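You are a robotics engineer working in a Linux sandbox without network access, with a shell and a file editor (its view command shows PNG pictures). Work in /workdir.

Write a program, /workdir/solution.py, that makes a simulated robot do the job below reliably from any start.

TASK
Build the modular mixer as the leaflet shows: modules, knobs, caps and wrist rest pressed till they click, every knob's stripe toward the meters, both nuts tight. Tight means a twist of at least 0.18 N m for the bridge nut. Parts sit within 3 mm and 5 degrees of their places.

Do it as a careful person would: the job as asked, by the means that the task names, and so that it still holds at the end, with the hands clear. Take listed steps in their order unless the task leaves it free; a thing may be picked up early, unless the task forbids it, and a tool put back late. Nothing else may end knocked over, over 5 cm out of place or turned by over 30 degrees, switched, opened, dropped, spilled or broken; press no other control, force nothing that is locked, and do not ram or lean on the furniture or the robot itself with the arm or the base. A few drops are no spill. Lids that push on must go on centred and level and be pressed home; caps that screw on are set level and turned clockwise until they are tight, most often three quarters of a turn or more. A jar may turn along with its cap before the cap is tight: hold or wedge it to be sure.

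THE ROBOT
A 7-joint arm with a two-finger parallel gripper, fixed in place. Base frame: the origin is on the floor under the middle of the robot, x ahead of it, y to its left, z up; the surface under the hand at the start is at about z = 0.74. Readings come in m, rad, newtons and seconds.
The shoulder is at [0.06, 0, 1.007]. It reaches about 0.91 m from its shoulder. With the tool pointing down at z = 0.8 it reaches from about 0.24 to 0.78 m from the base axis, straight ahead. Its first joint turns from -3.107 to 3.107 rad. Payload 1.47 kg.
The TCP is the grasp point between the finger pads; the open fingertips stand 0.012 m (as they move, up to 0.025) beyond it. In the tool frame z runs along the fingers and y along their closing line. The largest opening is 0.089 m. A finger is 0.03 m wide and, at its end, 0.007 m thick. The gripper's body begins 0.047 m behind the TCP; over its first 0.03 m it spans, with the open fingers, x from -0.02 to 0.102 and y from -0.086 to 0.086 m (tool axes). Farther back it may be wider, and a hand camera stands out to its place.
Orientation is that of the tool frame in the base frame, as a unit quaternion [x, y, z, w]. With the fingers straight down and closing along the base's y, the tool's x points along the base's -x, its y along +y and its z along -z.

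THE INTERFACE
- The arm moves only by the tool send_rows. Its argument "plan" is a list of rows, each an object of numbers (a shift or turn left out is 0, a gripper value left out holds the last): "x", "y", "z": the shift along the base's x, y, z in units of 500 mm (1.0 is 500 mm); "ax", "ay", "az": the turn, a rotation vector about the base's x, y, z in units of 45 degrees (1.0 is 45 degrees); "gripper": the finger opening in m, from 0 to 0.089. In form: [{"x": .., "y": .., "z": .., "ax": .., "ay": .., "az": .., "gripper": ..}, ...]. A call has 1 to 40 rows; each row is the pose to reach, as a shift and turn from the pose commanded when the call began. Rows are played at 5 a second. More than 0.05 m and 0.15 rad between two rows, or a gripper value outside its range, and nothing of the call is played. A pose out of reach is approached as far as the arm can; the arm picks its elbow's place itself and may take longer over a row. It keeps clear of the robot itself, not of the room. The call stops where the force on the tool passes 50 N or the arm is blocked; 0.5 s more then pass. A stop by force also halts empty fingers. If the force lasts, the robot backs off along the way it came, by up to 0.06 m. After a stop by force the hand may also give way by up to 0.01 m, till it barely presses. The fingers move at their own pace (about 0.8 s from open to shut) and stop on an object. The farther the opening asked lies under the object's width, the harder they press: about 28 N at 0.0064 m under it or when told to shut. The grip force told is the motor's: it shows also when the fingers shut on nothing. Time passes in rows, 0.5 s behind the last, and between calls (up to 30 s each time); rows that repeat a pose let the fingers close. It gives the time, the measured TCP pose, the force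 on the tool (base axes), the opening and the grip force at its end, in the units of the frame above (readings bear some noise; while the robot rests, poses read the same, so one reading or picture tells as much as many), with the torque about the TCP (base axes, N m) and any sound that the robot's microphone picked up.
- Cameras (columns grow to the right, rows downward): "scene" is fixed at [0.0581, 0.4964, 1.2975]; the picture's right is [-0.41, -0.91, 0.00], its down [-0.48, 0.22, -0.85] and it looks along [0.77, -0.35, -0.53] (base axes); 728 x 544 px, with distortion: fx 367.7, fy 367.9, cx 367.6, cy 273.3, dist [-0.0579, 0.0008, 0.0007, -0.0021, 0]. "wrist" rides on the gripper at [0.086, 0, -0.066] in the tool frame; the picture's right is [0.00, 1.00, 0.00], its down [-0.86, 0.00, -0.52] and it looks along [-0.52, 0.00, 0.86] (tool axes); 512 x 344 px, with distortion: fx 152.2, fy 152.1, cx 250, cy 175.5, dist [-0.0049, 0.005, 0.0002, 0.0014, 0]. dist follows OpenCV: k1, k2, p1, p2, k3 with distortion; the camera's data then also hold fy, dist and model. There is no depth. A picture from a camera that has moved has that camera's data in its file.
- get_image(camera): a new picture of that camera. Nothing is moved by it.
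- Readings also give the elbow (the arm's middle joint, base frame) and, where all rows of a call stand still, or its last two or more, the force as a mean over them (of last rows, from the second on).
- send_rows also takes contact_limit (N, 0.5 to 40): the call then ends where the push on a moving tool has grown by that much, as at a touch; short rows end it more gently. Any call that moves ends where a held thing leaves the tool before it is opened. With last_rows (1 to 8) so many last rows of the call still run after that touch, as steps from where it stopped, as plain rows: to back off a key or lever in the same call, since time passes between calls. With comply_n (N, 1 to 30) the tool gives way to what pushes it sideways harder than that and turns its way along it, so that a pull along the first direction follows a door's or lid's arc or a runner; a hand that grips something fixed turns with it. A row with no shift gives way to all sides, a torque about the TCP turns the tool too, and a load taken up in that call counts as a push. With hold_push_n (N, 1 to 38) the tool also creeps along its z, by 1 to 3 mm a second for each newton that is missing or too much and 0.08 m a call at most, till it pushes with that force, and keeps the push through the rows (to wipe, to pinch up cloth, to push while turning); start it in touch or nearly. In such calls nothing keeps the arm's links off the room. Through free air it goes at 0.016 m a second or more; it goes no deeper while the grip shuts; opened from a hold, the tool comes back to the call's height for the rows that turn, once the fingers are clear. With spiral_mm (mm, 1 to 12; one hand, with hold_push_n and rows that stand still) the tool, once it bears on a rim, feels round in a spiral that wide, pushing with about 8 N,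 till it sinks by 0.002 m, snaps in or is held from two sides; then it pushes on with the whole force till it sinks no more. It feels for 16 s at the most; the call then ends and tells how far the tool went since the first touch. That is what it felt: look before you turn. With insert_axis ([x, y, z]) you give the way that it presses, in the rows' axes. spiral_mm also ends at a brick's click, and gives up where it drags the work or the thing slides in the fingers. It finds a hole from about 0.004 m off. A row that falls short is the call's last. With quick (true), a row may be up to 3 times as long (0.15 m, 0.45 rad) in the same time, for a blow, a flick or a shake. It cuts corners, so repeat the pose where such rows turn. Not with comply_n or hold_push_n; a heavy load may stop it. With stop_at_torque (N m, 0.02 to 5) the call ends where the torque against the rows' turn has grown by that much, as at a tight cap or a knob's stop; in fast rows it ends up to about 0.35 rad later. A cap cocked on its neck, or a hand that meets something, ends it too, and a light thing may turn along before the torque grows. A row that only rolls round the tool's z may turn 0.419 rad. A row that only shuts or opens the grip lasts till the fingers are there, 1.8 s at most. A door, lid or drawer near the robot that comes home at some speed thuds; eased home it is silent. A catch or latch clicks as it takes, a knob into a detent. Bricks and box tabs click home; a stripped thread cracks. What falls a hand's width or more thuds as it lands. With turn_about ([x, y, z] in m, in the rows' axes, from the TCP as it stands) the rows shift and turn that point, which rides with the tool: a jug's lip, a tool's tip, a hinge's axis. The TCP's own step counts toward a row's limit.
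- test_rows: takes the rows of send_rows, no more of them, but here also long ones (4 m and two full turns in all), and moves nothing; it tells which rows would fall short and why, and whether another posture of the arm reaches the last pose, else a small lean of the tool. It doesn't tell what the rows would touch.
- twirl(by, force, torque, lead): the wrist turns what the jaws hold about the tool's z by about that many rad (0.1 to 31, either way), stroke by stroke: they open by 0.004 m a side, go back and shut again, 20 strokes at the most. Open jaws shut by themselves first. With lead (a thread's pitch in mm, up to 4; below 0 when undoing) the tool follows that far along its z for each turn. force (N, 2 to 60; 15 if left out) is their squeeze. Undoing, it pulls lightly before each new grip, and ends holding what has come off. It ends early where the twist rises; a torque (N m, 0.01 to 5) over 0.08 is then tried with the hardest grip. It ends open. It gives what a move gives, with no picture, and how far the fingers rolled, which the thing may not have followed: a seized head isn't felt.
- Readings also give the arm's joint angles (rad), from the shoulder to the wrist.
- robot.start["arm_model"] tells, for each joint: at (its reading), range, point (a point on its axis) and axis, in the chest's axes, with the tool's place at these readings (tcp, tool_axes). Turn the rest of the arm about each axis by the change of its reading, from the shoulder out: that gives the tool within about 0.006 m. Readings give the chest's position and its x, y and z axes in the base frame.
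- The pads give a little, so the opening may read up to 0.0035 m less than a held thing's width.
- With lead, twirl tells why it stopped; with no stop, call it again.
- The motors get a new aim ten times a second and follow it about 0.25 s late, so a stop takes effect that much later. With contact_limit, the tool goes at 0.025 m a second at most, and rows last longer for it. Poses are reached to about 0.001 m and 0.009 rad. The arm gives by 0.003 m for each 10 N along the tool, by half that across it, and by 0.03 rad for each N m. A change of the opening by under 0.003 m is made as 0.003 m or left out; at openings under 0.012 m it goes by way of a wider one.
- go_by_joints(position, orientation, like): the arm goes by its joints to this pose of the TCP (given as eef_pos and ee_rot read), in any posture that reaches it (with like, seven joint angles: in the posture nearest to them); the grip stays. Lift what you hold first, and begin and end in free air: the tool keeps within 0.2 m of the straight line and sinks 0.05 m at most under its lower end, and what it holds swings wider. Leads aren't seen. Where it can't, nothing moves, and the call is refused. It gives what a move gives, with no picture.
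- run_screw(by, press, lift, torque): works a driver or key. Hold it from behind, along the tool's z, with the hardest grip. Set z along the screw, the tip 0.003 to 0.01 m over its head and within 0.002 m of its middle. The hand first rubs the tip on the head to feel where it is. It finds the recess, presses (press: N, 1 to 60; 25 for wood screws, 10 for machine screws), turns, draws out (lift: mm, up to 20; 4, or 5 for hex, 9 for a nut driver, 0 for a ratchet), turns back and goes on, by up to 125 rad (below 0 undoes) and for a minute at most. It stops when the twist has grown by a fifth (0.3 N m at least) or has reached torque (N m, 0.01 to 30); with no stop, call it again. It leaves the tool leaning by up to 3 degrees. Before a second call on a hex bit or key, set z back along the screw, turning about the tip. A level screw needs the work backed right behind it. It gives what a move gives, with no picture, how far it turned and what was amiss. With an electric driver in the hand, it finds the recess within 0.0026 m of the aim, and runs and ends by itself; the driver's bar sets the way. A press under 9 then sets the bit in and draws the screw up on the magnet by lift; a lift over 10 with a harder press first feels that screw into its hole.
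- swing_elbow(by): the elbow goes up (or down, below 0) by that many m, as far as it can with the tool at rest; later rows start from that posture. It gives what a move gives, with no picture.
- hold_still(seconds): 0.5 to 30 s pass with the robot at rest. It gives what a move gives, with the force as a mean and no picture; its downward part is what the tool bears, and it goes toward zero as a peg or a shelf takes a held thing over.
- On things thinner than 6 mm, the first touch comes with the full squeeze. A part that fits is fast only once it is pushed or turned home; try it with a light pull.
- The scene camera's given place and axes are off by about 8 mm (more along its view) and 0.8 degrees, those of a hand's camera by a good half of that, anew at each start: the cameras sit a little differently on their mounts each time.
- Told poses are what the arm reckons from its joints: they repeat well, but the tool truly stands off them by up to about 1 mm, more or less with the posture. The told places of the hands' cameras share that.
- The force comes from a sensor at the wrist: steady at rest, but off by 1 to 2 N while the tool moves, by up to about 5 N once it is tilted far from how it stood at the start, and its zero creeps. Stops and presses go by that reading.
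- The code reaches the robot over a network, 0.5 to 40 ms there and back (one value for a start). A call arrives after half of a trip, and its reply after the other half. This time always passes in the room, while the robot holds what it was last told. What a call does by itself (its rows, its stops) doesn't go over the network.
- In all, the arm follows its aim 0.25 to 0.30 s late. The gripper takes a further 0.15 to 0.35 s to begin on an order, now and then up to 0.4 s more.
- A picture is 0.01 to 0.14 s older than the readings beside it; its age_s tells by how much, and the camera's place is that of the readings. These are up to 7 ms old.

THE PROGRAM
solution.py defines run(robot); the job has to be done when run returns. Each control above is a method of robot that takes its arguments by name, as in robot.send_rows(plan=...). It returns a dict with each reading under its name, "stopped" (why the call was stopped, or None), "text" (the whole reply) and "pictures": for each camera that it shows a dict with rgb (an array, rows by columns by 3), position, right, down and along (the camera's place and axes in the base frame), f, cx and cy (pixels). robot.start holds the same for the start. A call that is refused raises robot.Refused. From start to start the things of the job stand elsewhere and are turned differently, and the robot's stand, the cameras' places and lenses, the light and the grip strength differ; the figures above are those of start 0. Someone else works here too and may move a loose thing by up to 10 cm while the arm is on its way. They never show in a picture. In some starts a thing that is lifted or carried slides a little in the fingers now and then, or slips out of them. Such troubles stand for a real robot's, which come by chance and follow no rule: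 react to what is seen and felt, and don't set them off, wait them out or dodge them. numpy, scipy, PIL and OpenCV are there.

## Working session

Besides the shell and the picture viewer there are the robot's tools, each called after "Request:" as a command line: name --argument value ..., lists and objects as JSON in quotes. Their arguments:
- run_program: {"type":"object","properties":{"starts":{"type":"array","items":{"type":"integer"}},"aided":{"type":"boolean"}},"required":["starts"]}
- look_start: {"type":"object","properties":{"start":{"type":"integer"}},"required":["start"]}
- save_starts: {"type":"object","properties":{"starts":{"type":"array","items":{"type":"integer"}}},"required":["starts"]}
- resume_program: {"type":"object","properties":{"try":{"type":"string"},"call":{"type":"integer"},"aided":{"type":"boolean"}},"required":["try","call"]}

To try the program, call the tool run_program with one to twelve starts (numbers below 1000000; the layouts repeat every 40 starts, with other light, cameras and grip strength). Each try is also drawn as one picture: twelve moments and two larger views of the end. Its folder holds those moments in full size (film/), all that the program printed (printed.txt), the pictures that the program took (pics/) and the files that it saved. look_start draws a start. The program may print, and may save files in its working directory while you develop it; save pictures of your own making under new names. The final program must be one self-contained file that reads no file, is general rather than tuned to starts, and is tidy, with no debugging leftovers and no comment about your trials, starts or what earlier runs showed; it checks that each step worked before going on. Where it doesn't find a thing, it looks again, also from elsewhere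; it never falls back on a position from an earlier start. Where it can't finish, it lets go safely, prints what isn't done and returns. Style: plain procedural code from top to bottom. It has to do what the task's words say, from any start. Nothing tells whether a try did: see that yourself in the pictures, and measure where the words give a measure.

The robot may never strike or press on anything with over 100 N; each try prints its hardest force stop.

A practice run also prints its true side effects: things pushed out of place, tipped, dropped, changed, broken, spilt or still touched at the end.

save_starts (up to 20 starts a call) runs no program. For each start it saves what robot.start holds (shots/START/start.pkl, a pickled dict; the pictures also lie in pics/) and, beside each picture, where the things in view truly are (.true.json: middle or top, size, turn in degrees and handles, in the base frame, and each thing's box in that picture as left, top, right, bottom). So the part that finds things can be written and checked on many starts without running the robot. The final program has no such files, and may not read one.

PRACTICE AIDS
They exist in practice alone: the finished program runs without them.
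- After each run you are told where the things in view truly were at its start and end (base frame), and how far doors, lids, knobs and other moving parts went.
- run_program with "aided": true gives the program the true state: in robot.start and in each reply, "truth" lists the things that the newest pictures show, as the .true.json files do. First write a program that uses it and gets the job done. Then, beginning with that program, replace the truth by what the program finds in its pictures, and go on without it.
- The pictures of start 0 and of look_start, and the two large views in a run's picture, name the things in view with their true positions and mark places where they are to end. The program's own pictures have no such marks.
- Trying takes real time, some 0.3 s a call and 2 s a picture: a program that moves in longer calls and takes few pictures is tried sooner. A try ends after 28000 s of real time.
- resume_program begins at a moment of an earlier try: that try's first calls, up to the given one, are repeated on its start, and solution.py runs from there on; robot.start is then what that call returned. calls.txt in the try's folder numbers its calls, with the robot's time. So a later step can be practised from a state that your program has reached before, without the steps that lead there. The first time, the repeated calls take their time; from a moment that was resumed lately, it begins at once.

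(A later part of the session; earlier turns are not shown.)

```bash
cd /workdir; cat dev/core_plan.py dev/core_arm.py dev/core_cal.py
```

```text
# ---------------------------------------------------------------- room to move

GAP = 0.006
HAND_SKINS = {}


def hand_skin(opening):
    """Points on the fingers, the gripper's body, its camera and the wrist, in the tool frame."""
    key = int(round(opening / MM))
    if key not in HAND_SKINS:
        body = [(-0.025, 0.106, -0.05, 0.05, -0.1, -0.044), (-0.044, 0.044, -0.06, 0.06, -0.16, -0.06),
                (-0.055, 0.055, -0.055, 0.055, -0.31, -0.16)]
        HAND_SKINS[key] = np.vstack([skin(hand_boxes(key * MM)[1:], 0.005), skin(body, 0.011)])
    return HAND_SKINS[key]


def lift_for(tool, points, relief):
    """How far the hand, as these points, and the wrist's joint would have to rise to be above the relief."""
    joint = tool[:3, 3] - 0.247 * tool[:3, 2] - 0.076 * wrist(tool[:3, 3], tool[:3, 2])[1]
    return rise(np.vstack([apply(tool, points), joint + 0.055 * (np.array(circle(8) + [0 * UP]) - UP)]), relief).max()


def fits(tool, opening, relief):
    return reachable(tool, 0.009) and lift_for(tool, hand_skin(opening), relief) < -0.0015


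def ground(spare=0.0, without=None):
    """The relief of the parts, widened by so much, and of the tall things; a frame that isn't found may be anywhere."""
    return np.maximum(cv2.dilate(heights(without), disc(spare)), np.maximum(state["tall"], 0.095 * (things[0]["pose"] is None)))


def travel(target, opening=None):
    """Up, across and down onto the target. A held part is kept low, just clear of what it passes."""
    part, start = held(), state["aim"]
    points = hand_skin(state["width"] if opening is None else opening)
    if part:
        points = np.vstack([points, apply(part["grip"], MODELS[part["kind"]]["skin"])])
    relief, spare = (ground(0.01), 0.012) if part else (ground(0.016), 0.025)
    ways = []
    for radius in (1.0, 0.62, 0.5, 0.4):
        stops = [polar(t) for t in (start, start, target, target)]
        stops[1][1], stops[2][1] = min(stops[1][1], radius), min(stops[2][1], radius)
        way = [start] + [p for a, b in zip(stops, stops[1:]) if np.any(a != b) for p in sweep(a, b)[1:]]
        level = np.array([p[2, 3] for p in way])
        needed = level + spare + np.array([lift_for(p, points, relief) for p in way])
        needed = ndimage.maximum_filter1d(needed if part else np.maximum(needed, level), 5, mode="nearest")
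        needed[[0, -1]] = np.maximum(needed, level)[[0, -1]]
        apart = np.abs(np.subtract.outer(np.arange(len(way)), np.arange(len(way))))
        way = [shifted(p, UP * up) for p, up in zip(way, np.max(needed - 0.018 * apart, 1) - level)]
        ways.append((max(p[2, 3] for p in way) + 0.001 * len(way) + 0.1 * sum(not reachable(p) for p in way), way))
    way = min(ways, key=lambda w: w[0])[1]
    rows = straight(start, way[0], 0.02 if part else 0.04) + way + way[-1:] + straight(way[-1], target, 0.02 if part else 0.04)
    stopped = play(rows + [target], opening)
    if stopped:
        move(shifted(state["tool"], UP * 0.05), step=0.02)
    return stopped


def over(tool, opening, least):
    """The pose straight above this one from which the hand, opened so far, is clear of everything."""
    return shifted(tool, UP * max(least, lift_for(tool, hand_skin(opening), ground(0.004)) + 0.012))


# ---------------------------------------------------------------- how to take a part and where to put it

STEEPEST = np.cos(np.radians(57))
LET_GO_TILTS = {"module": (0,), "bridge": (0, 36), "rest": (0, 42), "knob": (0, 15, 28), "cap": (0, 15, 28), "nut": (0, 15, 25)}


def underside(place):
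    """The part's own axis that points down."""
    down = -place[2, :3]
    return np.sign(down) * (np.abs(down) == np.abs(down).max())


def grips(kind, place, relief, pitches, shifts=(0,), rolls=(0,)):
    """Ways to pinch a part where it lies, the best first. The hand may be pitched about its closing line, shifted along
    the fingers' width or rolled off the part's faces. "reach" is the hand's pose at the part, "grip" the part's in the hand."""
    found, down, roomy = [], underside(place), cv2.dilate(relief, disc(0.004))
    level = [pinch for pinch in MODELS[kind]["pinches"] if abs(pinch[1] @ down) < 0.1]
    for pinch, way, pitch, shift, roll in product(level, (1, -1), np.radians(pitches), shifts, np.radians(rolls)):
        centre, axis, width, depths, drawback = pinch
        y, z = way * axis, down * np.cos(pitch) + np.cross(axis, down) * np.sin(pitch)
        square, opening = pose(centre, np.column_stack([np.cross(y, z), y, z])), width + 2 * GAP + 0.04 * abs(roll)
        for depth in depths:
            back = pose((shift * MM, 0, depth - fingertip(width)))
            reach = square @ pose(turn=(roll, 0, 0)) @ back
            tool = place @ reach
            if -tool[2, 2] > STEEPEST and fits(tool, opening, relief):
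                cost = (drawback + 0.5 * pitch ** 2 + 70 * (depths[0] - depth) + 0.02 * spin_of(tool) ** 2 + 0.04 * abs(shift)
                        + 2 * abs(roll) + 0.3 * (not fits(tool, opening, roomy)))
                found.append({"cost": cost, "reach": reach, "grip": inverse(square @ back), "width": width,
                              "opening": opening, "drawback": drawback})
    return sorted(found, key=lambda g: g["cost"])


def free_seats(thing):
    """The free seats on the frame that this part belongs on, in each turn that it may have there."""
    taken = [t["seat"][:3, 3] for t in things if "seat" in t]
    turns = {"cap": 2, "rest": 2, "nut": 12}.get(thing["kind"], 1)
    return [seat @ pose(turn=UP * 2 * np.pi * i / turns) for kind, colour, seat in SEATS for i in range(turns)
            if kind == thing["kind"] and thing["colour"] in (None, colour) and not any(np.allclose(seat[:3, 3], t) for t in taken)]


def plan_mounting(thing, place, relief):
    """A grip with which an upright part goes from this pose straight onto a seat, or None."""
    if place[2, 2] < 0.8:
        return None
    plans, at_seat = [], ground(without=thing)
    for grip in [g for g in grips(thing["kind"], place, relief, (0,)) if g["drawback"] < 0.5][:40]:
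        for seat in free_seats(thing):
            tool = things[0]["pose"] @ seat @ inverse(grip["grip"])
            cost = grip["cost"] + 0.03 * spin_of(tool) ** 2 + 0.02 * abs(spin_of(tool) - spin_of(place @ inverse(grip["grip"])))
            if thing["kind"] == "knob":
                cost += 0.15 * (1 - grip["grip"][0, 1]) + 0.3 * abs(grip["grip"][1, 1])
            plans.append((cost, tool, dict(grip, seat=seat)))
    return next((plan for _, tool, plan in sorted(plans, key=lambda p: p[0]) if fits(tool, plan["width"] + 0.008, at_seat)), None)


def laid(kind, place, down):
    """The part turned the shortest way till this side of it is down, and lowered onto the table."""
    now = place[:3, :3] @ down / np.linalg.norm(down)
    axis = np.cross(now, -UP)
    turn = pose(turn=axis / max(np.linalg.norm(axis), 1e-9) * np.arccos(np.clip(-now[2], -1, 1)))
    place = pose(place[:3, 3], turn[:3, :3] @ place[:3, :3])
    return shifted(place, UP * (TABLE - apply(place, MODELS[kind]["corners"])[:, 2].min()))


def turn_overs(thing, relief):
    """Ways to turn a part a quarter turn toward upright: a grip, the side to let go on, the side that it ends on."""
    kind, place, down = thing["kind"], thing["pose"], underside(thing["pose"])
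    sides = np.array(SIDES[:1] if down[2] < 0.5 else SIDES[2:], float)
    ways = []
    for grip in grips(kind, place, relief, (0, 20, -20, 30, -30, 38, -38, 45, -45, 52, -52)):
        for side in sides:
            for tilt in np.radians(LET_GO_TILTS[kind]):
                lean = side * np.cos(tilt) + down * np.sin(tilt)
                tool = laid(kind, place, lean) @ inverse(grip["grip"])
                if -tool[2, 2] > STEEPEST and apply(tool, hand_skin(grip["width"] + 0.008))[:, 2].min() > TABLE + 0.0015:
                    ways.append(dict(grip, cost=grip["cost"] + tilt ** 2 + 1 + tool[2, 2], lean=lean, side=side))
    return sorted(ways, key=lambda w: w["cost"])


def landings(thing, way, avoid=None):
    """Poses on a free part of the table at which the hand can let go of the part, the nearest first."""
    kind, shape = thing["kind"], MODELS[thing["kind"]]
    relief = ground(0.004, thing)
    free = state["top"] & (relief == 0)
    if avoid is not None:
        free[around(avoid, 0.07)] = False
    free = ndimage.distance_transform_edt(free) * CELL
    lying = laid(kind, thing["pose"], way["lean"])
    centre = apply(lying, shape["middle"])
    places = cells_at(0)[::12, ::12][free[::12, ::12] > 0.04]
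    radii = np.hypot(*places[:, :2].T)
    costs = np.linalg.norm(places - centre, axis=1) + 2 * np.maximum(np.abs(radii - 0.5) - 0.12, 0)
    yaws, given = np.radians(np.arange(-180, 180, 20)), []
    for index in np.argsort(costs[:, None] + 0.03 * np.abs(yaws), None)[:8000]:
        spot, yaw = places[index // len(yaws)], yaws[index % len(yaws)]
        if all(np.linalg.norm(spot - p) > 0.05 or abs(wrap(yaw - q)) > 0.8 for p, q in given):
            place = flat(*spot[:2], yaw, 0) @ shifted(lying, -centre * (1, 1, 0))
            tool = place @ inverse(way["grip"])
            if (free[cell_of(apply(place, shape["skin"][::3]))].min() > 0.024 and abs(spin_of(tool)) < 2.5
                    and fits(tool, way["width"] + 2 * GAP, relief)):
                given.append((spot, yaw))
                yield place


def moves(thing, relief):
    """Ways to take a part and lay it down again on the same side; awkward grips are tried only if there is no other."""
    kind, place = thing["kind"], thing["pose"]
    side = np.array(max(RESTS_ON[kind] + SIDES, key=lambda d: np.dot(d, -place[2, :3]) + 0.01 * (d in RESTS_ON[kind])), float)
    found = grips(kind, place, relief, range(-48, 49, 12))
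    if not found and kind in SMALL:
        found = grips(kind, place, relief, range(-54, 55, 6), shifts=(0, 5, -5, 9, -9))
    elif not found:
        found = grips(kind, place, relief, range(-48, 49, 12), rolls=(10, -10, 18, -18, 26, -26))
    return [dict(grip, lean=side, side=side) for grip in found]


def plan_next(thing):
    """What to do with a part: mount it, else turn it over, else move it to where one of these can be done."""
    kind, place, relief = thing["kind"], thing["pose"], ground()
    plan = plan_mounting(thing, place, relief)
    if plan:
        return plan
    for find_ways in [moves] if upright(thing) else [turn_overs, moves]:
        for way in find_ways(thing, relief)[:16:2]:
            for landing in list(islice(landings(thing, way), 8)):
                thing["pose"] = laid(kind, landing, way["side"])
                good = plan_mounting(thing, thing["pose"], ground()) if upright(thing) else turn_overs(thing, ground())
                thing["pose"], plan = place, plan or dict(way, landing=landing)
                if good:
                    return dict(way, landing=landing)
        if plan:
            return plan
    return None


def plan_clearing(thing):
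    """A loose neighbour that keeps the hand from this part and a plan to move it away, or None twice."""
    for other in sorted(loose(), key=lambda t: np.linalg.norm(middle(t) - middle(thing)))[1:6]:
        if moves(thing, ground(without=other)):
            for way in moves(other, ground())[:8]:
                for landing in landings(other, way, middle(thing)):
                    return other, dict(way, landing=landing)
    return None, None


# ---------------------------------------------------------------- the arm

SHOULDER = np.array([0.06, 0.0, 1.007])
WIDE = 0.089


def wrist(position, axis):
    """The wrist's distance from the shoulder, and where the tool's x points when the last joint is at zero."""
    p = position - 0.247 * axis - SHOULDER
    out = p - axis * (p @ axis)
    return np.hypot(np.linalg.norm(out) - 0.076, p @ axis), out / np.linalg.norm(out)


def spin_of(tool):
    out = wrist(tool[:3, 3], tool[:3, 2])[1]
    return np.arctan2(np.cross(tool[:3, 0], out) @ tool[:3, 2], out @ tool[:3, 0])


def tool_at(position, axis, spin):
    axis = axis / np.linalg.norm(axis)
    out = wrist(position, axis)[1]
    x = out * np.cos(spin) + np.cross(out, axis) * np.sin(spin)
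    return pose(position, np.column_stack([x, np.cross(axis, x), axis]))


def reachable(tool, spare=0.0):
    stretch = wrist(tool[:3, 3], tool[:3, 2])[0]
    behind_tool = tool[:3, 3] - 0.2 * tool[:3, 2]
    return (0.16 < stretch < 0.644 - spare and abs(spin_of(tool)) < 2.9 - 12 * spare
            and min(np.hypot(*tool[:2, 3]), np.hypot(*behind_tool[:2])) > 0.23 + spare)


def take_reading(reply):
    state["reply"], state["width"] = reply, reply["width"]
    state["tool"] = pose(reply["eef_pos"] + state["bias"], Rotation.from_quat(reply["ee_rot"]).as_matrix())
    if "heard" in reply["text"]:
        state["heard"] += reply["text"].split("heard")[1].splitlines()[0]
    return reply


def play(poses, opening=None, **limits):
    """Send poses as rows; returns why the arm stopped early, or None."""
    for first in range(0, len(poses), 40):
        rows, aim = [], state["aim"]
        for target in poses[first:first + 40]:
            values = np.r_[(target[:3, 3] - aim[:3, 3]) / 0.5, turn_between(aim, target) / (np.pi / 4)]
            rows.append(dict(zip(("x", "y", "z", "ax", "ay", "az"), values.tolist())))
            if opening is not None:
                rows[-1]["gripper"] = float(opening)
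        reply = take_reading(state["robot"].send_rows(plan=rows, **limits))
        stopped = reply["stopped"] or ("out of reach" if "out of reach" in reply["text"] else None)
        astray = np.linalg.norm(state["tool"][:3, 3] - target[:3, 3]) > 0.002
        state["aim"] = state["tool"] if stopped or astray or "hold_push_n" in limits else target
        if stopped:
            return stopped
    return None


def straight(a, b, step=0.04, turn_step=0.13):
    shift, turn = b[:3, 3] - a[:3, 3], turn_between(a, b)
    count = int(max(np.linalg.norm(shift) / step, np.linalg.norm(turn) / turn_step)) + 1
    return [pose(a[:3, 3] + shift * s, pose(turn=turn * s)[:3, :3] @ a[:3, :3]) for s in np.arange(1, count + 1) / count]


def move(target, opening=None, step=0.04, **limits):
    return play(straight(state["aim"], target, step) + [target], opening, **limits)


def set_grip(opening):
    return play([state["aim"]] * 3, opening)


def settle(target, within):
    """Reach a pose closely, by aiming off by what is left over."""
    stopped = move(target, step=0.01)
    for _ in range(3):
        shift, turn = target[:3, 3] - state["tool"][:3, 3], turn_between(state["tool"], target)
        if stopped or np.linalg.norm(shift[:2]) < within and np.linalg.norm(turn) < 8 * within:
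            break
        stopped = move(pose(state["aim"][:3, 3] + shift * (0.8, 0.8, 0), pose(turn=turn)[:3, :3] @ state["aim"][:3, :3]))
    return stopped


def polar(tool):
    """A tool pose as azimuth, radius, height, its axis seen from that azimuth, and the last joint's angle."""
    azimuth = heading(tool[:3, 3])
    return np.r_[azimuth, np.hypot(*tool[:2, 3]), tool[2, 3], tool[:3, 2] @ flat(0, 0, azimuth)[:3, :3], spin_of(tool)]


def from_polar(v):
    turn = flat(0, 0, v[0])[:3, :3]
    return tool_at(turn @ (v[1], 0, v[2]), turn @ v[3:6], v[6])


def sweep(a, b):
    """Poses from one polar pose to another, on an arc round the base."""
    count = 1
    while True:
        poses = [from_polar(v) for v in np.linspace(a, b, count + 1)]
        worst = max(max(np.linalg.norm(p[:3, 3] - q[:3, 3]) / 0.022, np.linalg.norm(turn_between(p, q)) / 0.13)
                    for p, q in zip(poses, poses[1:]))
        if worst < 1 and abs(a[6] - b[6]) < 2 * count:
            return poses
        count = max(count + 1, int(count * min(worst, 4)))


def look():
    """A picture from the hand's camera."""
    shot = make_shot(state["robot"].get_image(camera="wrist")["pictures"]["wrist"], state["width"])
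    change = shot["tool"][:3, 3] - state["tool"][:3, 3]
    state["bias"], state["aim"], state["tool"] = state["bias"] + change, shifted(state["aim"], change), shot["tool"]
    return shot


def outward(azimuth, radius, height, tilt, spin=0.0):
    return from_polar(np.array([azimuth, radius, height, np.sin(tilt), 0, -np.cos(tilt), spin]))


def unwind(target):
    """Go to a pose high over the table in the plain posture: elbow up, last joint near its middle."""
    take_reading(state["robot"].go_by_joints(
        position=(target[:3, 3] - state["bias"]).tolist(), orientation=Rotation.from_matrix(target[:3, :3]).as_quat().tolist(),
        like=[float(heading(target[:3, 3] - SHOULDER)), 0.0, 0.0, 2.0, 0.0, 1.0, -float(spin_of(target))]))
    state["aim"] = state["tool"]


def calibrate(frame, shots):
    """Find how the camera sits on the hand from pictures of the frame, taken with the hand turned all ways."""
    for span, depth in ((0.016, 0.026), (0.006, 0.008), (0.003, 0.003)):
        start, rows, shifts, turns = frame["pose"], [], [], []
        for shot in shots:
            search(frame, [shot], {0: span, 1: span, 2: depth, 5: 2 * span})
            rows.append(np.hstack([np.eye(3)[:, :2], -camera(shot)[:3, :3]]))
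            shifts.append(frame["pose"][:3, 3] - start[:3, 3])
            turns.append(turn_between(start, frame["pose"]))
            frame["pose"] = start
        step = np.linalg.lstsq(np.vstack(rows), np.concatenate(shifts), rcond=None)[0]
        frame["pose"] = shifted(start, np.r_[step[:2], 0]) @ pose(turn=np.median(turns, 0))
        state["mount"] = state["mount"] @ pose(step[2:])
    refine(frame, shots, ON_TABLE, mount=True)
    return refine(frame, shots, ON_TABLE, mount=True)
```

```bash
cd /workdir; cat dev/core_models.py
```

```text
from itertools import islice, product

import cv2
import numpy as np
from scipy import ndimage
from scipy.spatial.transform import Rotation

TABLE = 0.74
MM = 0.001
UP = np.array([0.0, 0.0, 1.0])
BAYS = {"mic": -66, "guitar": -22, "line": 22, "master": 66}

PLATES = {"mic": (0.1, 0.38, -0.37), "guitar": (1.35, 0.35, -0.15), "line": (0.17, -0.02, -0.2), "master": (0.22, -0.03, -0.87)}
DECK = 0.0447
PATIENCE = 14

state = {}
things = []


# ---------------------------------------------------------------- poses

def pose(position=(0, 0, 0), turn=(0, 0, 0)):
    """A 4 x 4 pose from a position and a rotation vector or matrix."""
    out = np.eye(4)
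    turn = np.asarray(turn, float)
    out[:3, :3] = turn if turn.ndim == 2 else cv2.Rodrigues(turn)[0]
    out[:3, 3] = position
    return out


def inverse(a):
    return pose(-a[:3, :3].T @ a[:3, 3], a[:3, :3].T)


def apply(a, points):
    return points @ a[:3, :3].T + a[:3, 3]


def shifted(a, by):
    return pose(a[:3, 3] + by, a[:3, :3])


def turn_between(a, b):
    return Rotation.from_matrix(b[:3, :3] @ a[:3, :3].T).as_rotvec()


def heading(v):
    return np.arctan2(v[1], v[0])


def wrap(angle):
    return (angle + np.pi) % (2 * np.pi) - np.pi


def flat(x, y, yaw, z=TABLE):
    return pose((x, y, z), (0, 0, yaw))


def local(x, y, z):
    return pose(np.array([x, y, z]) * MM)


# ---------------------------------------------------------------- the parts, in mm

def line(a, b, gap, n1=(0, 0, 0), n2=(0, 0, 0), rounding=0.0):
    """Edge samples: point, direction, the normals of the two faces that meet there, and the edge's radius."""
    a, b = np.array(a, float), np.array(b, float)
    length = np.linalg.norm(b - a)
    n = max(1, int(round(length / gap)))
    return [np.r_[(a + (b - a) * (i + 0.5) / n) * MM, (b - a) / length, n1, n2, rounding * MM] for i in range(n)]


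def outline(x0, x1, y0, y1, z, gap):
    c = [(x0, y0, z), (x1, y0, z), (x1, y1, z), (x0, y1, z)]
    return sum((line(c[i - 1], c[i], gap) for i in range(4)), [])


def box_edges(box, gap, rounding=0.0):
    out, eye = [], np.eye(3)
    inner = np.array(box) + rounding * np.array([1, -1, 1, -1, 1, -1])
    for i, j, k in ((0, 1, 2), (1, 2, 0), (2, 0, 1)):
        for sj, sk in ((0, 0), (0, 1), (1, 0), (1, 1)):
            a = eye[j] * inner[2 * j + sj] + eye[k] * inner[2 * k + sk]
            if box[2 * i + 1] - box[2 * i] > 4:
                out += line(a + eye[i] * (inner[2 * i] + 1), a + eye[i] * (inner[2 * i + 1] - 1),
                            gap, eye[j] * (2 * sj - 1), eye[k] * (2 * sk - 1), rounding)
    return out


def circle(count):
    return [np.array([np.cos(a), np.sin(a), 0]) for a in np.arange(count) * 2 * np.pi / count]


def ring(x, y, z, radius, count, face=0):
    return [np.r_[(np.array([x, y, z]) + radius * r) * MM, np.cross(UP, r), face * UP, abs(face) * r, 0]
            for r in circle(count)]


def mark(points, beside, normal):
    """Samples of a mark: a point on it, a step across it to either side, its face's normal."""
    return [np.r_[np.array(p) * MM, np.array(beside) * MM, normal] for p in points]


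def hole(x, y, z, face, beside):
    return sum((mark([(x, y, z)], beside * r, face * UP) for r in circle(12)[:6]), [])


def skin(boxes, gap):
    """Points all over the faces of some boxes."""
    points = []
    for box in np.array(boxes).reshape(-1, 3, 2):
        grid = np.stack(np.meshgrid(*[np.linspace(a, b, int((b - a) / gap) + 2) for a, b in box], indexing="ij"), -1)
        points.append(grid[np.pad(np.zeros(np.array(grid.shape[:3]) - 2, bool), 1, constant_values=True)])
    return np.vstack(points)


def model(boxes, edges, cones=(), hides=None, marks=(), pinches=()):
    """boxes: the solid; cones: (x, y, z0, r0, z1, r1) whose flanks show as edges;
    pinches: (centre, closing axis, width, how far the fingertips may pass the centre, from most to least; drawback)."""
    boxes = np.array(boxes, float) * MM
    low, high = boxes[:, 0::2].min(0), boxes[:, 1::2].max(0)
    corners = np.array([[b[i], b[2 + j], b[4 + k]] for b in boxes for i in (0, 1) for j in (0, 1) for k in (0, 1)])
    return {"boxes": boxes, "hides": boxes if hides is None else np.array(hides, float) * MM, "corners": corners,
            "skin": skin(boxes, 0.006), "edges": np.array(edges), "cones": np.array(cones, float).reshape(-1, 6) * MM,
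            "marks": np.array(marks).reshape(-1, 9), "middle": (low + high) / 2, "half": (high - low) / 2,
            "pinches": [(np.array(c) * MM, np.array(a, float), w * MM, np.array(d) * MM, k)
                        for c, a, w, d, k in pinches]}


def frame_model():
    walls = [(-116.5, -89.5, -123, 123, 0, 41), (89.5, 116.5, -123, 123, 0, 41),
             (-116.5, -105, -123, 123, 0, 45), (105, 116.5, -123, 123, 0, 45),
             (-105, 105, -122, -83, 0, 41), (-105, 105, 79, 122, 0, 41),
             (-105, 105, -122, -97.5, 0, 45), (-105, 105, 93.5, 122, 0, 45), (-105, 105, -122, 122, 0, 6)]
    walls += [(x - 1, x + 1, -83, 79, 0, 37) for x in (-44, 0, 44)]
    edges = []
    for s in (-1, 1):
        walls += [(s * 88 - 3, s * 88 + 3, 103, 109, 45, 85), (s * 70 - 2.5, s * 70 + 2.5, -109.5, -104.5, 45, 53)]
        edges += line((s * 116.5, -117, 44.1), (s * 116.5, 117, 44.1), 7, UP, (s, 0, 0))
        edges += line((s * 116.5, -117, 0.7), (s * 116.5, 117, 0.7), 10, -UP, (s, 0, 0))
        edges += line((-102, s * 121.6, 0), (102, s * 121.6, 0), 10, -UP, (0, s, 0))
        edges += line((s * 105, -120, 45), (s * 105, -99, 45), 4) + line((s * 105, 95, 45), (s * 105, 120, 45), 4)
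        edges += line((-102, s * 121.6, 45), (102, s * 121.6, 45), 6, UP, (0, s, 0))
        edges += line((s * 89.5, -78, 41), (s * 89.5, 75, 41), 7)
        edges += line((-85, s * 81 - 2, 41), (85, s * 81 - 2, 41), 7)
    for x in BAYS.values():
        edges += outline(x - 12, x + 12, 60.5, 65.7, 19, 6)
    return model(walls, edges, [(s * 88, 106.7, 50, 2.7, 82, 2.7) for s in (-1, 1)])


def module_model():
    plate, tab = (-21.4, 21.4, -94.6, 94.6, 34.2, 37), (-11.8, 11.8, -6, 0, 37, 56.5)
    stem = (-1.5, 1.5, -62, -54, 37, 47)
    cans = [(-19.9, 19.9, -79.3, 50, 0.2, 34), (-19.9, 19.9, 50, 79.3, 12.6, 34)]
    edges = box_edges(plate, 4) + box_edges(tab, 3) + box_edges(stem, 3) + box_edges(cans[0], 6) + box_edges(cans[1], 5)
    edges += outline(-1.8, 1.8, -80, -25, 37, 6) + ring(0, 62, 38, 5.3, 10) + ring(0, 28, 38, 5.3, 10)
    return model([plate, tab, stem, *cans] + [(-2.5, 2.5, y - 2.5, y + 2.5, 37, 49) for y in (28, 62)], edges,
                 [(0, y, 40, 2.5, 48, 2.5) for y in (28, 62)],
                 pinches=[((0, -3, 55), (0, 1, 0), 8, (15, 12, 9, 7, 5, 3), 0), ((0, -3, 50), (1, 0, 0), 24, (10, 7, 4), 0.4),
                          ((0, -30, 18.6), (0, 0, 1), 37, (4, 0, -4), 1)]
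                 + [((0, y, 18.6), (0, 0, 1), 37, (4, 0, -4, -9), 1.5) for y in (-30, -62, 12, 40)]
                 + [((0, y, 30), (1, 0, 0), 43, (6, 3), 1.5) for y in (-60, -30, 45, 70)])


def bar_pinches(width, height, depths):
    return [((x, 0, height / 2), axis, size, depths, abs(x) / 40)
            for x in (0, -35, 35, -70, 70) for axis, size in (((0, 1, 0), width), ((0, 0, 1), height))]


def bridge_model():
    body = (-103.7, 103.7, -17.8, 17.8, 0, 30)
    edges, dials = box_edges(body, 5), []
    for s in (-1, 1):
        edges += outline(s * 32.3 - 30.2, s * 32.3 + 30.2, -15.3, 10.8, 30, 5) + ring(s * 87.5, 3.5, 30, 3.7, 10)
        edges += ring(s * 87.5, 3.5, 0, 3.7, 10)
        dials += mark([(0, y, 30) for y in (-11, -5, 1, 7)], (s * 9, 0, 0), UP)
        dials += mark([(0, -17.8, z) for z in (7, 12, 18, 23)], (s * 9, 0, 0), (0, -1, 0))
    return model([body], edges, marks=dials, pinches=bar_pinches(36, 30, (3, 0, -3, -6)))


def rest_model():
    body = (-103, 103, -15, 15, 0, 16.5)
    return model([body], box_edges(body, 3.5, 3.5), hides=[(-102, 102, -14, 14, 1, 15.5)],
                 marks=hole(-70, 0, 0, -1, 6) + hole(70, 0, 0, -1, 6),
                 pinches=bar_pinches(30, 16.5, (4.5, 2, -1, -4)))


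def round_boxes(radius, z0, z1):
    return [(-a * radius, a * radius, -b * radius, b * radius, z0, z1) for a, b in ((1, 0.35), (0.76, 0.76), (0.35, 1))]


def knob_model():
    return model(round_boxes(9.3, 0, 18), ring(0, 0, 17.8, 8.1, 24) + ring(0, 0, 0, 9.5, 20, -1),
                 [(0, 0, 1, 9.5, 16, 8.7)], round_boxes(7.8, 0, 18), hole(0, 0, 0, -1, 6.5),
                 [((0, 0, 9), r, *((18, (5, 2, 0, -2, -4), 0) if i % 2 else (18.7, (5, 2, 0, -2, -4), 0.45)))
                  for i, r in enumerate(circle(16)[:8])] + [((0, 0, 9), UP, 18, (5, 2, -1), 0.5)])


def cap_model():
    body = (-8, 8, -12, 12, 0, 16)
    return model([body], box_edges(body, 2, 1.5) + outline(-6, 6, -1, 1, 16, 2), hides=[(-7.5, 7.5, -11.5, 11.5, 0, 16)],
                 marks=mark([(x, 0, 16) for x in (-5, -3, -1, 1, 3, 5)], (0, 4, 0), UP)
                 + mark([(0, y, 0) for y in (-2.5, -1.5, -0.5, 0.5, 1.5, 2.5)], (4.5, 0, 0), -UP),
                 pinches=[((0, 0, 8), axis, width, (4, 2, 0, -2, -4), 0) for axis, width in zip(np.eye(3), (16, 24, 16))])


def nut_model():
    edges = ring(0, 0, 16, 12.2, 28) + ring(0, 0, 16, 3, 12) + ring(0, 0, 5, 12.4, 28, -1) + ring(0, 0, 0, 3, 12)
    edges += ring(0, 0, 0, 8.5, 18, -1)
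    return model(round_boxes(12.8, 5, 16) + round_boxes(8.5, 0, 5), edges, [(0, 0, 6, 12.5, 15, 12.5)],
                 round_boxes(11.5, 5, 16) + round_boxes(7.5, 0, 5), hole(0, 0, 16, 1, 8),
                 [((0, 0, 10.5), r, 26, (5, 2, 0, -2), 0) for r in circle(16)[:8]] + [((0, 0, 8), UP, 16, (6, 3, 0), 0.5)])


MODELS = {"frame": frame_model(), "module": module_model(), "bridge": bridge_model(), "rest": rest_model(),
          "knob": knob_model(), "cap": cap_model(), "nut": nut_model()}
SIDES = [(0, 0, -1), (0, 0, 1), (0, 1, 0), (0, -1, 0), (1, 0, 0), (-1, 0, 0)]
RESTS_ON = {"module": [SIDES[0], (0.999, 0, -0.044), (-0.999, 0, -0.044)], "bridge": SIDES[:4], "rest": SIDES[:4],
            "knob": SIDES[:3], "cap": SIDES[:3] + SIDES[4:5], "nut": SIDES[:3] + [(0, 0.758, -0.652)]}
SMALL = ("knob", "cap", "nut")
SEATS = ([("module", name, local(x, -2, 7.7)) for name, x in BAYS.items()]
         + [("knob", colour, local(x, y, 46.2)) for colour, y in (("red", 60), ("blue", 26)) for x in BAYS.values()]
         + [("cap", "white", local(x, -60, 45)) for x in BAYS.values()]
         + [("bridge", None, local(0, 103, 45)), ("rest", None, local(0, -107, 45))]
         + [("nut", "gold", local(x, 106.5, 75)) for x in (-87.5, 87.5)])

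# For each kind: the height over its seat at which it is clear of it, the height under which it has found its way in,
# the pushes to try with it in the fingers, and those to try with the fingertips on top of it, till it clicks.
FITTING = {"module": (0.04, 0.026, (16, 25, 33), (30, 38)), "knob": (0.015, 0.005, (14, 20), (22, 30)),
           "cap": (0.014, 0.005, (12, 18), (20, 28)), "bridge": (0.044, 0.028, (), (10,)),
           "rest": (0.012, 0.005, (), (26, 33, 38)), "nut": (0.014, 0.0085, (), (4,))}


def known():
    return [t for t in things if t["pose"] is not None]


def missing(kind=None):
    return [t for t in things if t["pose"] is None and t["tries"] < PATIENCE and kind in (None, t["kind"])]


def loose():
    return [t for t in known() if t["kind"] != "frame" and "seat" not in t and "grip" not in t]


def held():
    return next((t for t in things if "grip" in t), None)


def base():
    """The frame with the modules that are in it."""
    return things[:1] + [t for t in things if "seat" in t and t["kind"] == "module"]


def put(thing, place):
    """Note a thing's pose; what is mounted on the frame goes with it."""
    thing["pose"] = place
    for part in things if thing["kind"] == "frame" else ():
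        if "seat" in part:
            part["pose"] = None if place is None else place @ part["seat"]


def middle(thing):
    return apply(thing["pose"], MODELS[thing["kind"]]["middle"])


def resting(kind, down, x, y, yaw, floor=TABLE):
    """The pose of a part with that side down and its middle over x, y; yaw is the heading of its longest level axis."""
    shape = MODELS[kind]
    up = -np.array(down) / np.linalg.norm(down)
    long = np.eye(3)[np.argmax(shape["half"] * (np.abs(up) < 0.5))]
    across = np.cross(up, long) / np.linalg.norm(np.cross(up, long))
    place = flat(0, 0, yaw) @ pose(turn=np.array([np.cross(across, up), across, up]))
    centre = apply(place, shape["middle"])
    return shifted(place, (x - centre[0], y - centre[1], floor - apply(place, shape["corners"])[:, 2].min()))


def on_table(kind, place):
    """Whether a part in this pose lies flat on the table, not on or against something else."""
    level = max(-place[2, :3] @ np.array(down) for down in RESTS_ON[kind] + SIDES) > 0.9995
    return level and apply(place, MODELS[kind]["corners"])[:, 2].min() < TABLE + 0.002


def fingertip(width):
    """How far the fingertips stand beyond the TCP at this opening."""
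    return float(np.interp(width, [0, 0.02, 0.04, 0.06, 0.075, 0.089], [24.5, 25, 24.1, 20.9, 17.2, 12.3])) * MM


def hand_boxes(width):
    """The fingers and the gripper's body as boxes in the tool frame."""
    tip, w = fingertip(width), width / 2
    boxes = [(-0.04, 0.04, -0.056, 0.056, -0.16, -0.047)]
    for a, b, z0, z1 in ((0, 0.007, -0.018, 0), (0, 0.012, -0.043, -0.018), (0, 0.022, -0.055, -0.043),
                         (0, 0.047, -0.09, -0.055)):
        boxes += [(-0.015, 0.015, w + a, w + b, tip + z0, tip + z1), (-0.015, 0.015, -w - b, -w - a, tip + z0, tip + z1)]
    return np.array(boxes)
```

```bash
cd /workdir; cat dev/core_fit.py; cat dev/wrap.py; cat dev/q1.py
```

```text
# ---------------------------------------------------------------- pictures

CAMERA_MOUNT = pose((0.0865, 0, -0.066), np.array([[0, -0.8558, -0.5173], [1, 0, 0], [0, -0.5173, 0.8558]]))


def make_shot(picture, width=None):
    """A picture with its camera; a hand camera's picture comes with the finger opening."""
    u, _, v = np.linalg.svd(np.column_stack([picture["right"], picture["down"], picture["along"]]))
    told = pose(picture["position"], u @ v)
    shot = {"rgb": np.float32(picture["rgb"]), "told": told, "width": width, "dist": np.array(picture["dist"], float),
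            "k": np.array([[picture["f"], 0, picture["cx"]], [0, picture["fy"], picture["cy"]], [0, 0, 1]], float)}
    if width is not None:
        shot["tool"] = told @ inverse(CAMERA_MOUNT)
    return shot


def camera(shot):
    return shot["told"] @ state["mount"] if "tool" in shot else shot["told"]


def project(shot, points):
    """Pixels of points in the base frame; points out of the camera's sight land far off the picture."""
    p = apply(inverse(camera(shot)), points)
    z = np.maximum(p[..., 2], 1e-3)
    x, y = p[..., 0] / z, p[..., 1] / z
    r = np.minimum(x * x + y * y, 5.0 if "tool" in shot else 2.5)
    k1, k2, p1, p2, k3 = shot["dist"]
    s = 1 + r * (k1 + r * (k2 + r * k3))
    u = np.stack([x * s + 2 * p1 * x * y + p2 * (r + 2 * x * x), y * s + 2 * p2 * x * y + p1 * (r + 2 * y * y)], -1)
    return np.where(p[..., 2:] > 0.01, u * shot["k"][[0, 1], [0, 1]] + shot["k"][:2, 2], -1e4)


def in_picture(shot, pixels, margin=3):
    size = np.array(shot["rgb"].shape[1::-1])
    return np.all((pixels > margin) & (pixels < size - 1 - margin), -1)


def sample(image, pixels):
    if not len(pixels):
        return np.zeros(pixels.shape[:-1] + image.shape[2:])
    grid = np.float32(np.clip(pixels, -1e4, 1e4)).reshape(len(pixels), -1, 2)
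    out = cv2.remap(image, grid[..., 0], grid[..., 1], cv2.INTER_CUBIC, borderMode=cv2.BORDER_REPLICATE)
    return out.reshape(pixels.shape[:-1] + image.shape[2:])


def crossing(boxes, start, way, grow):
    """Where the lines start + t * way enter and leave each box."""
    way = np.where(np.abs(way) < 1e-9, 1e-9, way)
    t0 = (boxes[:, None, 0::2] - grow - start) / way
    t1 = (boxes[:, None, 1::2] + grow - start) / way
    return np.minimum(t0, t1).max(2), np.maximum(t0, t1).min(2)


def behind(boxes, place, eye, points, grow):
    """Which points the boxes hide from the eye."""
    back = inverse(place)
    start = apply(back, eye)
    way = apply(back, points) - start
    hidden = np.ones(len(points), bool)
    for some in (np.column_stack([boxes[:, 0::2].min(0), boxes[:, 1::2].max(0)]).reshape(1, 6), boxes):
        enter, leave = crossing(some, start, way[hidden], grow)
        hidden[hidden] = np.any((enter < leave) & (enter < 1) & (leave > 0), 0)
    return hidden


def place_in(thing, shot):
    """Where a thing stood when the picture was taken."""
    return shot["tool"] @ thing["grip"] if "grip" in thing and "tool" in shot else thing["pose"]


def visible(shot, points, own=None, without=None):
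    """Which points the picture shows, as far as the hand and the known parts go."""
    eye = camera(shot)[:3, 3]
    seen = in_picture(shot, project(shot, points))
    if "tool" in shot:
        seen &= ~behind(hand_boxes(shot["width"]), shot["tool"], eye, points, 0.0 if own and "grip" in own else 0.0015)
    if not seen.any():
        return seen
    centre = points.mean(0)
    spread, sight = np.linalg.norm(points - centre, axis=1).max(), (centre - eye) / np.linalg.norm(centre - eye)
    for thing in [t for t in known() if t is not own and t is not without] + ([own] if own else []):
        shape, place = MODELS[thing["kind"]], place_in(thing, shot)
        way = apply(place, shape["middle"]) - eye
        if way @ way - (way @ sight) ** 2 < (spread + np.linalg.norm(shape["half"])) ** 2:
            seen[seen] = ~behind(shape["hides"], place, eye, points[seen], -0.0007)
    return seen


# ---------------------------------------------------------------- fitting a part to its edges

def edge_points(thing, shot):
    """The model's edge samples that this picture shows: points and directions in the base frame."""
    shape, place = MODELS[thing["kind"]], place_in(thing, shot)
    eye = apply(inverse(place), camera(shot)[:3, 3])
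    e = shape["edges"]
    sight = eye - e[:, :3]
    rim = np.cross(e[:, 3:6], sight)
    rim *= (np.sign(np.sum(rim * (e[:, 6:9] + e[:, 9:12]), 1)) * e[:, 12] / (np.linalg.norm(rim, axis=1) + 1e-9))[:, None]
    e = np.hstack([e[:, :3] + rim, e[:, 3:6]])[np.sum(sight * e[:, 6:9], 1) * np.sum(sight * e[:, 9:12], 1) <= 0]
    for x, y, z0, r0, z1, r1 in shape["cones"]:
        away = np.hypot(eye[0] - x, eye[1] - y)
        lean = (r0 + (r1 - r0) * (eye[2] - z0) / (z1 - z0)) / max(away, 1e-6)
        if abs(lean) < 0.6:
            for a in heading(eye - (x, y, 0)) + np.arccos(lean) * np.array([-1, 1]):
                p, q = np.array([[x + r * np.cos(a), y + r * np.sin(a), z] for z, r in ((z0, r0), (z1, r1))])
                e = np.vstack([e, np.array(line(p / MM, q / MM, 3))[:, :6]])
    points, ways = apply(place, e[:, :3]), e[:, 3:] @ place[:3, :3].T
    seen = visible(shot, points, thing)
    return points[seen], ways[seen]


def edge_profiles(thing, shot, pixels_out):
    """For each visible sample: edge strength across it, and its pixel shift for a shift of the point."""
    parts = [thing] + [t for t in things if thing["kind"] == "frame" and "seat" in t]
    points, ways = map(np.vstack, zip(*[edge_points(t, shot) for t in parts]))
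    at = project(shot, points)
    slope = np.stack([project(shot, points + 1e-4 * axis) - at for axis in np.eye(3)], -1) / 1e-4
    along = np.einsum("nij,nj->ni", slope, ways)
    length = np.linalg.norm(along, axis=1)
    keep = length > 0.2 * np.linalg.norm(slope, axis=(1, 2))
    points, at, slope, along = points[keep], at[keep], slope[keep], along[keep] / length[keep, None]
    if not len(points):
        return points, np.zeros((0, 3)), np.zeros((0, 8 * pixels_out + 1))
    across = along[:, ::-1] * (-1, 1)
    offsets = np.arange(-4 * pixels_out - 3, 4 * pixels_out + 4) / 4
    spread = (-0.7, 0, 0.7) if MODELS[thing["kind"]]["half"].max() < 0.02 else (-2, -1, 0, 1, 2)
    values = np.mean([sample(shot["rgb"], (at + s * along)[:, None] + offsets[:, None] * across[:, None])
                      for s in spread], 0)
    level = ndimage.uniform_filter1d(values.mean(2), 33, axis=1, mode="nearest")[:, 3:-3] + 25
    strength = np.linalg.norm(values[:, 6:] - values[:, :-6], axis=2) / level
    return points, np.einsum("ni,nij->nj", across, slope), strength


def edge_shifts(strength, radius):
    """Offset in pixels of the best edge near each sample, and how much it counts."""
    middle = strength.shape[1] // 2
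    offsets = (np.arange(strength.shape[1]) - middle) / 4
    peak = np.zeros(strength.shape, bool)
    peak[:, 1:-1] = (strength[:, 1:-1] >= strength[:, :-2]) & (strength[:, 1:-1] > strength[:, 2:])
    worth = strength ** 2 / (strength ** 2 + 0.15 ** 2)
    merit = peak * np.sqrt(strength) * worth * np.exp(-0.5 * (offsets / radius) ** 2)
    best = np.clip(merit.argmax(1), 1, len(offsets) - 2)
    rows = np.arange(len(best))
    a, b, c = strength[rows, best - 1], strength[rows, best], strength[rows, best + 1]
    fine = np.clip(0.5 * (a - c) / np.minimum(a - 2 * b + c, -1e-9), -0.5, 0.5)
    return offsets[best] + fine / 4, worth[rows, best] * peak[rows, best]


def pose_slopes(points, gain, centre, axes):
    return np.hstack([gain @ axes, np.cross(points - centre, gain) @ axes])


def pivot(thing, shot):
    """The point and the axes that a thing's corrections refer to: the base's, or the tool's if it is held."""
    place = place_in(thing, shot)
    if "grip" in thing:
        return apply(shot["tool"], np.array([0, 0, 0.018])), shot["tool"][:3, :3]
    return apply(place, MODELS[thing["kind"]]["middle"]), np.eye(3)


def correct(thing, shot, step):
    centre, axes = pivot(thing, shot)
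    change = pose(centre + axes @ step[:3], axes @ step[3:]) @ pose(-centre)
    moved = change @ place_in(thing, shot)
    if "grip" in thing:
        thing["grip"] = inverse(shot["tool"]) @ moved
    put(thing, moved)


def search(thing, shots, spans):
    """Move a thing to where its edges match best; spans maps an axis (0 to 5) to how far to look."""
    size = MODELS[thing["kind"]]["half"].max()
    slopes, tables, out = [], [], 1
    for shot in shots:
        distance = np.linalg.norm(camera(shot)[:3, 3] - place_in(thing, shot)[:3, 3])
        reach = sum((v if i < 3 else v * size) ** 2 for i, v in spans.items()) ** 0.5
        out = max(out, int(min(40, 1.5 * reach * shot["k"][0, 0] / distance + 3)))
    for shot in shots:
        points, gain, strength = edge_profiles(thing, shot, out)
        slopes.append(pose_slopes(points, gain, *pivot(thing, shot))[:, list(spans)])
        tables.append(strength / (strength + 0.25))
    slopes, table = np.vstack(slopes), np.vstack(tables)
    if len(table) < 8:
        return
    pick = np.linspace(0, len(table) - 1, min(len(table), 400)).astype(int)
    slopes, table = slopes[pick], ndimage.uniform_filter1d(table[pick], 3, axis=1)
    counts = [int(np.clip(v * np.percentile(np.abs(s), 85) / 0.9, 1, 14)) for v, s in zip(spans.values(), slopes.T)]
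    grid = np.stack(np.meshgrid(*[np.linspace(-v, v, 2 * n + 1) for v, n in zip(spans.values(), counts)]), -1)
    grid = grid.reshape(-1, len(spans))
    scores = np.concatenate([
        table[np.arange(len(table)), np.clip(np.rint(4 * (part @ slopes.T + out)).astype(int), 0, 8 * out)].mean(1)
        for part in np.array_split(grid, len(grid) // 2000 + 1)])
    step = np.zeros(6)
    step[list(spans)] = grid[np.argmax(scores * (1 - 0.03 * np.sum((grid / list(spans.values())) ** 2, 1)))]
    correct(thing, shots[0], step)


def refine(thing, shots, freedom, mount=False):
    """Least squares on a thing's edges, for the camera's mount too if asked; returns the share of edges that match."""
    widths = np.maximum(np.r_[freedom, [0.004 * mount] * 3, [0.008 * mount] * 3], 1e-7)
    total = np.zeros(12)
    for radius in (1.5, 1.0, 0.7, 0.6):
        normal, pull, found, count = np.diag(widths ** -2.0), -total / widths ** 2, 0.0, 0
        for shot in shots:
            points, gain, strength = edge_profiles(thing, shot, 3)
            offsets, worth = edge_shifts(strength, radius)
            slopes = np.hstack([pose_slopes(points, gain, *pivot(thing, shot)),
                                -pose_slopes(points, gain, camera(shot)[:3, 3], camera(shot)[:3, :3])])
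            weight = worth / (1 + (offsets / radius) ** 2) ** 2 / 0.5 ** 2
            normal += slopes.T @ (slopes * weight[:, None])
            pull += slopes.T @ (weight * offsets)
            found += np.sum(worth * np.exp(-0.5 * (offsets / 0.7) ** 2))
            count += len(points)
        step = np.linalg.solve(normal, pull)
        total += step
        correct(thing, shots[0], step[:6])
        if mount:
            state["mount"] = state["mount"] @ pose(step[6:9], step[9:])
    return found / max(count, 0.25 * len(MODELS[thing["kind"]]["edges"]))


ON_TABLE = (0.005, 0.005, 0, 0, 0, 0.1)


def fit_lying(thing, shots, span, turn):
    """Fit a thing that rests on a level surface."""
    search(thing, shots, {0: span, 1: span, 5: turn} if turn else {0: span, 1: span})
    return refine(thing, shots, ON_TABLE)


def fit_propped(thing, shots):
    """Fit the height and the tilt of a thing as well."""
    size = MODELS[thing["kind"]]["half"].max()
    for span in (0.011, 0.005):
        search(thing, shots, {2: span, 3: span / (size + 0.015), 4: span / (size + 0.015)})
        search(thing, shots, {0: 0.4 * span, 1: 0.4 * span, 5: 0.3 * span / size})
    return refine(thing, shots, (0.003, 0.003, 0.003, 0.08, 0.08, 0.08))


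# ======================= development wrapper =======================
import pickle, time, traceback, zlib, copy
DEV = {'n': 0, 'truth': [], 'snaps': [], 'pic': 0}
def note(*a):
    with open('log.txt', 'a') as f: print(*a, file=f)
def desc(T):
    if T is None: return 'None'
    e = Rotation.from_matrix(T[:3, :3]).as_euler('ZYX', degrees=True)
    return '(%.1f %.1f %.1f|%.1f %.1f %.1f)' % (*(T[:3, 3] * 1000), *e)
def nm(t): return '%s%d.%s' % (t['kind'], [i for i, u in enumerate(things) if u is t][0] if any(u is t for u in things) else -1, t.get('colour'))
def vs_truth(t, P=None):
    P = t['pose'] if P is None else P
    if P is None: return ''
    m = apply(P, MODELS[t['kind']]['middle']); c = [u for u in DEV['truth'] if t['kind'] in u['name']]
    if not c: return ''
    u = min(c, key=lambda u: np.linalg.norm(np.array(u['centre']) - m)); d = (m - u['centre']) * 1e3
    if np.linalg.norm(d) > 30: return ''
    return 'ERR[%.1f %.1f %.1f|%.1f] tilt %s %s' % (*d, np.degrees(wrap(heading(P[:, 0]) - np.radians(u['yaw']))), u['tilt'], u['name'][:4])
SKIP = ('time_s', 'eef_pos', 'ee_rot', 'wrist_force', 'ft_torque', 'width', 'finger_force', 'joint angles', 'elbow', 'chest position', 'chest axes', 'mean force', 'stops so far', 'truth')
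class Capped(Exception): pass
class Spy:
    def __init__(s, r): s.r = r; s.start = r.start; s.Refused = r.Refused
    def __getattr__(s, name):
        def call(**kw):
            if DEV['n'] > DEV.get('cap', 1000): raise Capped()
            r = getattr(s.r, name)(**kw); DEV['n'] += 1
            tr = r.get('truth')
            if tr: DEV['truth'] = tr['things'] if isinstance(tr, dict) else tr
            if name == 'get_image': return r
            extra = [l[:200 if name != 'twirl' else 400].replace('the force on the tool changed by as much as was asked', 'TOUCH').replace('the commanded pose is now the measured one', '') for l in r['text'].split('\n') if l.split(':')[0] not in SKIP and l.strip() and l[0] not in ' {[}]']
            k = {a: b for a, b in kw.items() if a not in ('plan', 'insert_axis', 'position', 'orientation', 'like')}
            note('  #%d %s%s t%.0f p[%.1f %.1f %.1f] F[%.1f %.1f %.1f] Tz%.2f w%.1f g%.0f j7 %.2f j3 %.1f' % (DEV['n'], len(kw['plan']) if 'plan' in kw else name, k or '', r['time_s'], *(np.array(r['eef_pos']) * 1e3), *r['wrist_force'], r['ft_torque'][2], r['width'] * 1e3, r['finger_force'], r['joint angles'][6], r['joint angles'][2]), *extra)
            return r
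        return call
def spy(name, after=None, before=None):
    f = globals()[name]
    def g(*a, **k):
        x = before(*a, **k) if before else None
        t0 = time.process_time(); r = f(*a, **k); DEV['dt'] = time.process_time() - t0
        if after: after(r, x, *a, **k)
        return r
    globals()[name] = g
def snap(r, x):
    r['n'] = DEV['n']; DEV['last'] = r
    with open('snaps.pkl', 'ab') as f:
        pickle.dump({'n': DEV['n'], 'shot': {k: v for k, v in r.items() if k != 'rgb'}, 'png': cv2.imencode('.png', np.uint8(r['rgb']))[1], 'things': copy.deepcopy(things), 'mount': state['mount'], 'table': state.get('table'), 'truth': DEV['truth']}, f)
def checkpoint(*a):
    d = {'state': {k: v for k, v in state.items() if k not in ('robot', 'reply')}, 'things': things, 'n': DEV['n']}
    open('ck%04d.z' % DEV['n'], 'wb').write(zlib.compress(pickle.dumps(d), 1))
def plan_note(r, x, t):
    if not r: note('PLAN none', nm(t)); return
    T = t['pose'] @ r['reach']
    note('PLAN', nm(t), 'cost %.2f w%.0f' % (r['cost'], r['width'] * 1e3), 'tilt %.0f spin %.1f' % (np.degrees(np.arccos(min(1, -T[2, 2]))), spin_of(T)), 'seat ' + desc(r['seat']) if 'seat' in r else 'land %s side %s' % (desc(r['landing']), np.round(r['side'], 1)), '%.1fs' % DEV['dt'])
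def all_things(r, x, *a):
    note('FOUND %.0fs mount %s' % (DEV['dt'], desc(state['mount'])), 'missing', [nm(t) for t in missing()])
    for t, old in zip(things, x):
        if t['pose'] is not None and (old or DEV.get('all')): note('    ', nm(t), desc(t['pose']), vs_truth(t))
spy('look', snap)
spy('advance', None, lambda t: (checkpoint(), note('ADVANCE', nm(t), 'tries', t['tries'], 'call', DEV['n'])))
spy('recover', None, lambda: missing() and (checkpoint(), note('RECOVER', [nm(t) for t in missing()], 'call', DEV['n'])))
spy('plan_next', plan_note)
spy('hunt', all_things, lambda s: [t['pose'] is None or t['kind'] == 'frame' for t in things])
spy('lose', None, lambda t: (note('LOSE', nm(t), desc(t['pose']), 'call', DEV['n'], 'by', [f.name for f in traceback.extract_stack()[-7:-2] if f.name not in ('g', '<lambda>')]), DEV.setdefault('lost', []).append(t['kind'][:3] + str(DEV['n']))))
spy('fitted', lambda r, x, *a: DEV.update(merit=r['merit']))
spy('confirm', lambda r, x, t, *a: note('confirm @%d' % DEV['n'], nm(t), r, '%.2f' % DEV['merit'], desc(t['pose']), '' if not r else 'moved %.1f' % (1e3 * np.linalg.norm(middle(t) - x)), vs_truth(t)), lambda t, *a: middle(t))
spy('inspect', lambda r, x, t: r and note('inspect', nm(t), desc(t['pose']), vs_truth(t)))
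spy('see_grip', lambda r, x, t, s: note('grip @%d' % DEV['n'], nm(t), '%.2f' % r, 'change', desc(pose((t['grip'] - x)[:3, 3], (t['grip'] @ inverse(x))[:3, :3])), vs_truth(t, s['tool'] @ t['grip'])), lambda t, s: t['grip'].copy())
spy('fit_lying', lambda r, x, t, s, *a: t is things[0] and len(s) == 1 and note('frame @%d %.2f' % (DEV['n'], r), desc(inverse(x) @ t['pose']), vs_truth(t)), lambda t, *a: t['pose'].copy())
spy('above_seat', lambda r, x, *a: (DEV.get('ab') != DEV['n'] and note('      above %.1f' % (r * 1e3)), DEV.update(ab=DEV['n'])))
spy('feed_in', lambda r, x, t, s: (note('FEED', nm(t), r), r or DEV.setdefault('miss', []).append(t['kind'][:3] + str(DEV['n']))))
spy('press_home', lambda r, x, t, s: (note('PRESS', nm(t), r, state['heard']), r or DEV.setdefault('miss', []).append('P' + t['kind'][:3] + str(DEV['n']))))
spy('tamp', lambda r, x, t, *a: note('tamp', nm(t), '%.1f' % (r * 1e3)))
spy('stripe_error', lambda r, x, t, s: note('stripe @%d' % DEV['n'], nm(t), '%.1f' % np.degrees(r), vs_truth(t)))
spy('check_stripes', None, lambda: checkpoint())
spy('plan_clearing', lambda r, x, t: note('CLEAR', r[0] and nm(r[0])))
spy('line_up', lambda r, x, t, s: note('lined', r, '' if not r else desc(inverse(things[0]['pose'] @ s) @ state['tool'] @ t['grip'])))
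for extra in DEV_EXTRA: exec(extra)
real_run, real_first = run, first_look
def first_look():
    if not RESUME: return real_first()
    d = pickle.loads(zlib.decompress(open(RESUME, 'rb').read()))
    state.update(d['state']); things[:] = d['things']; DEV['n'] = d['n']
if RESUME: unwind_real = unwind; unwind = lambda t: unwind_real(t) if 'top' in state else None
def run(robot):
    t0 = time.time()
    try: real_run(Spy(robot))
    except Capped: note('CAPPED'); print('CAPPED')
    except Exception: note(traceback.format_exc()); print(traceback.format_exc()[-500:])
    print('calls', DEV['n'], 'lost', *DEV.get('lost', [])[:5], 'miss', *DEV.get('miss', [])[:5])
exec(open('/workdir/dev/sn.py').read())
# q1.py RUN:n,n,n[:idx] ... : offline find of what is missing at these pictures
ims=[]
adopt0=adopt
def adopt(trials,least):
    adopt0(trials,least)
    if trials: print('   adopt',least,len(trials),' | '.join('%s %.2f %s'%(t['kind'][:3],t['merit'],desc(t['pose'])) for t in sorted(trials,key=lambda t:-t['merit'])[:2]))
for a in sys.argv[1:]:
    run,ns,*idx=a.split(':'); S=snaps(run); ns=[int(n) for n in ns.split(',')]; ck(run,ns[0]); state['misled']=[]
    shots=[restore(S[n]) for n in ns]
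    for i in idx: things[int(i)]['pose']=None
    lost=missing()
    for t in lost: t['last seen']=0
    t0=time.time(); find(shots); print(a,'%.0fs'%(time.time()-t0))
    for t in lost:
        if t['pose'] is None: print('  NOT FOUND',t['kind']); continue
        c=[u for u in S[ns[-1]]['truth'] if t['kind'] in u['name']]; m=middle(t)
        u=min(c,key=lambda u:np.linalg.norm(u['centre']-m)) if c else None
        print('  ',t['kind'],desc(t['pose']),u and (((m-u['centre'])*1e3).round(1),u['yaw'],u['tilt']))
    ims+=[overlay(s,lost,0.85) for s in shots[:3]]
tile(ims,3)
```

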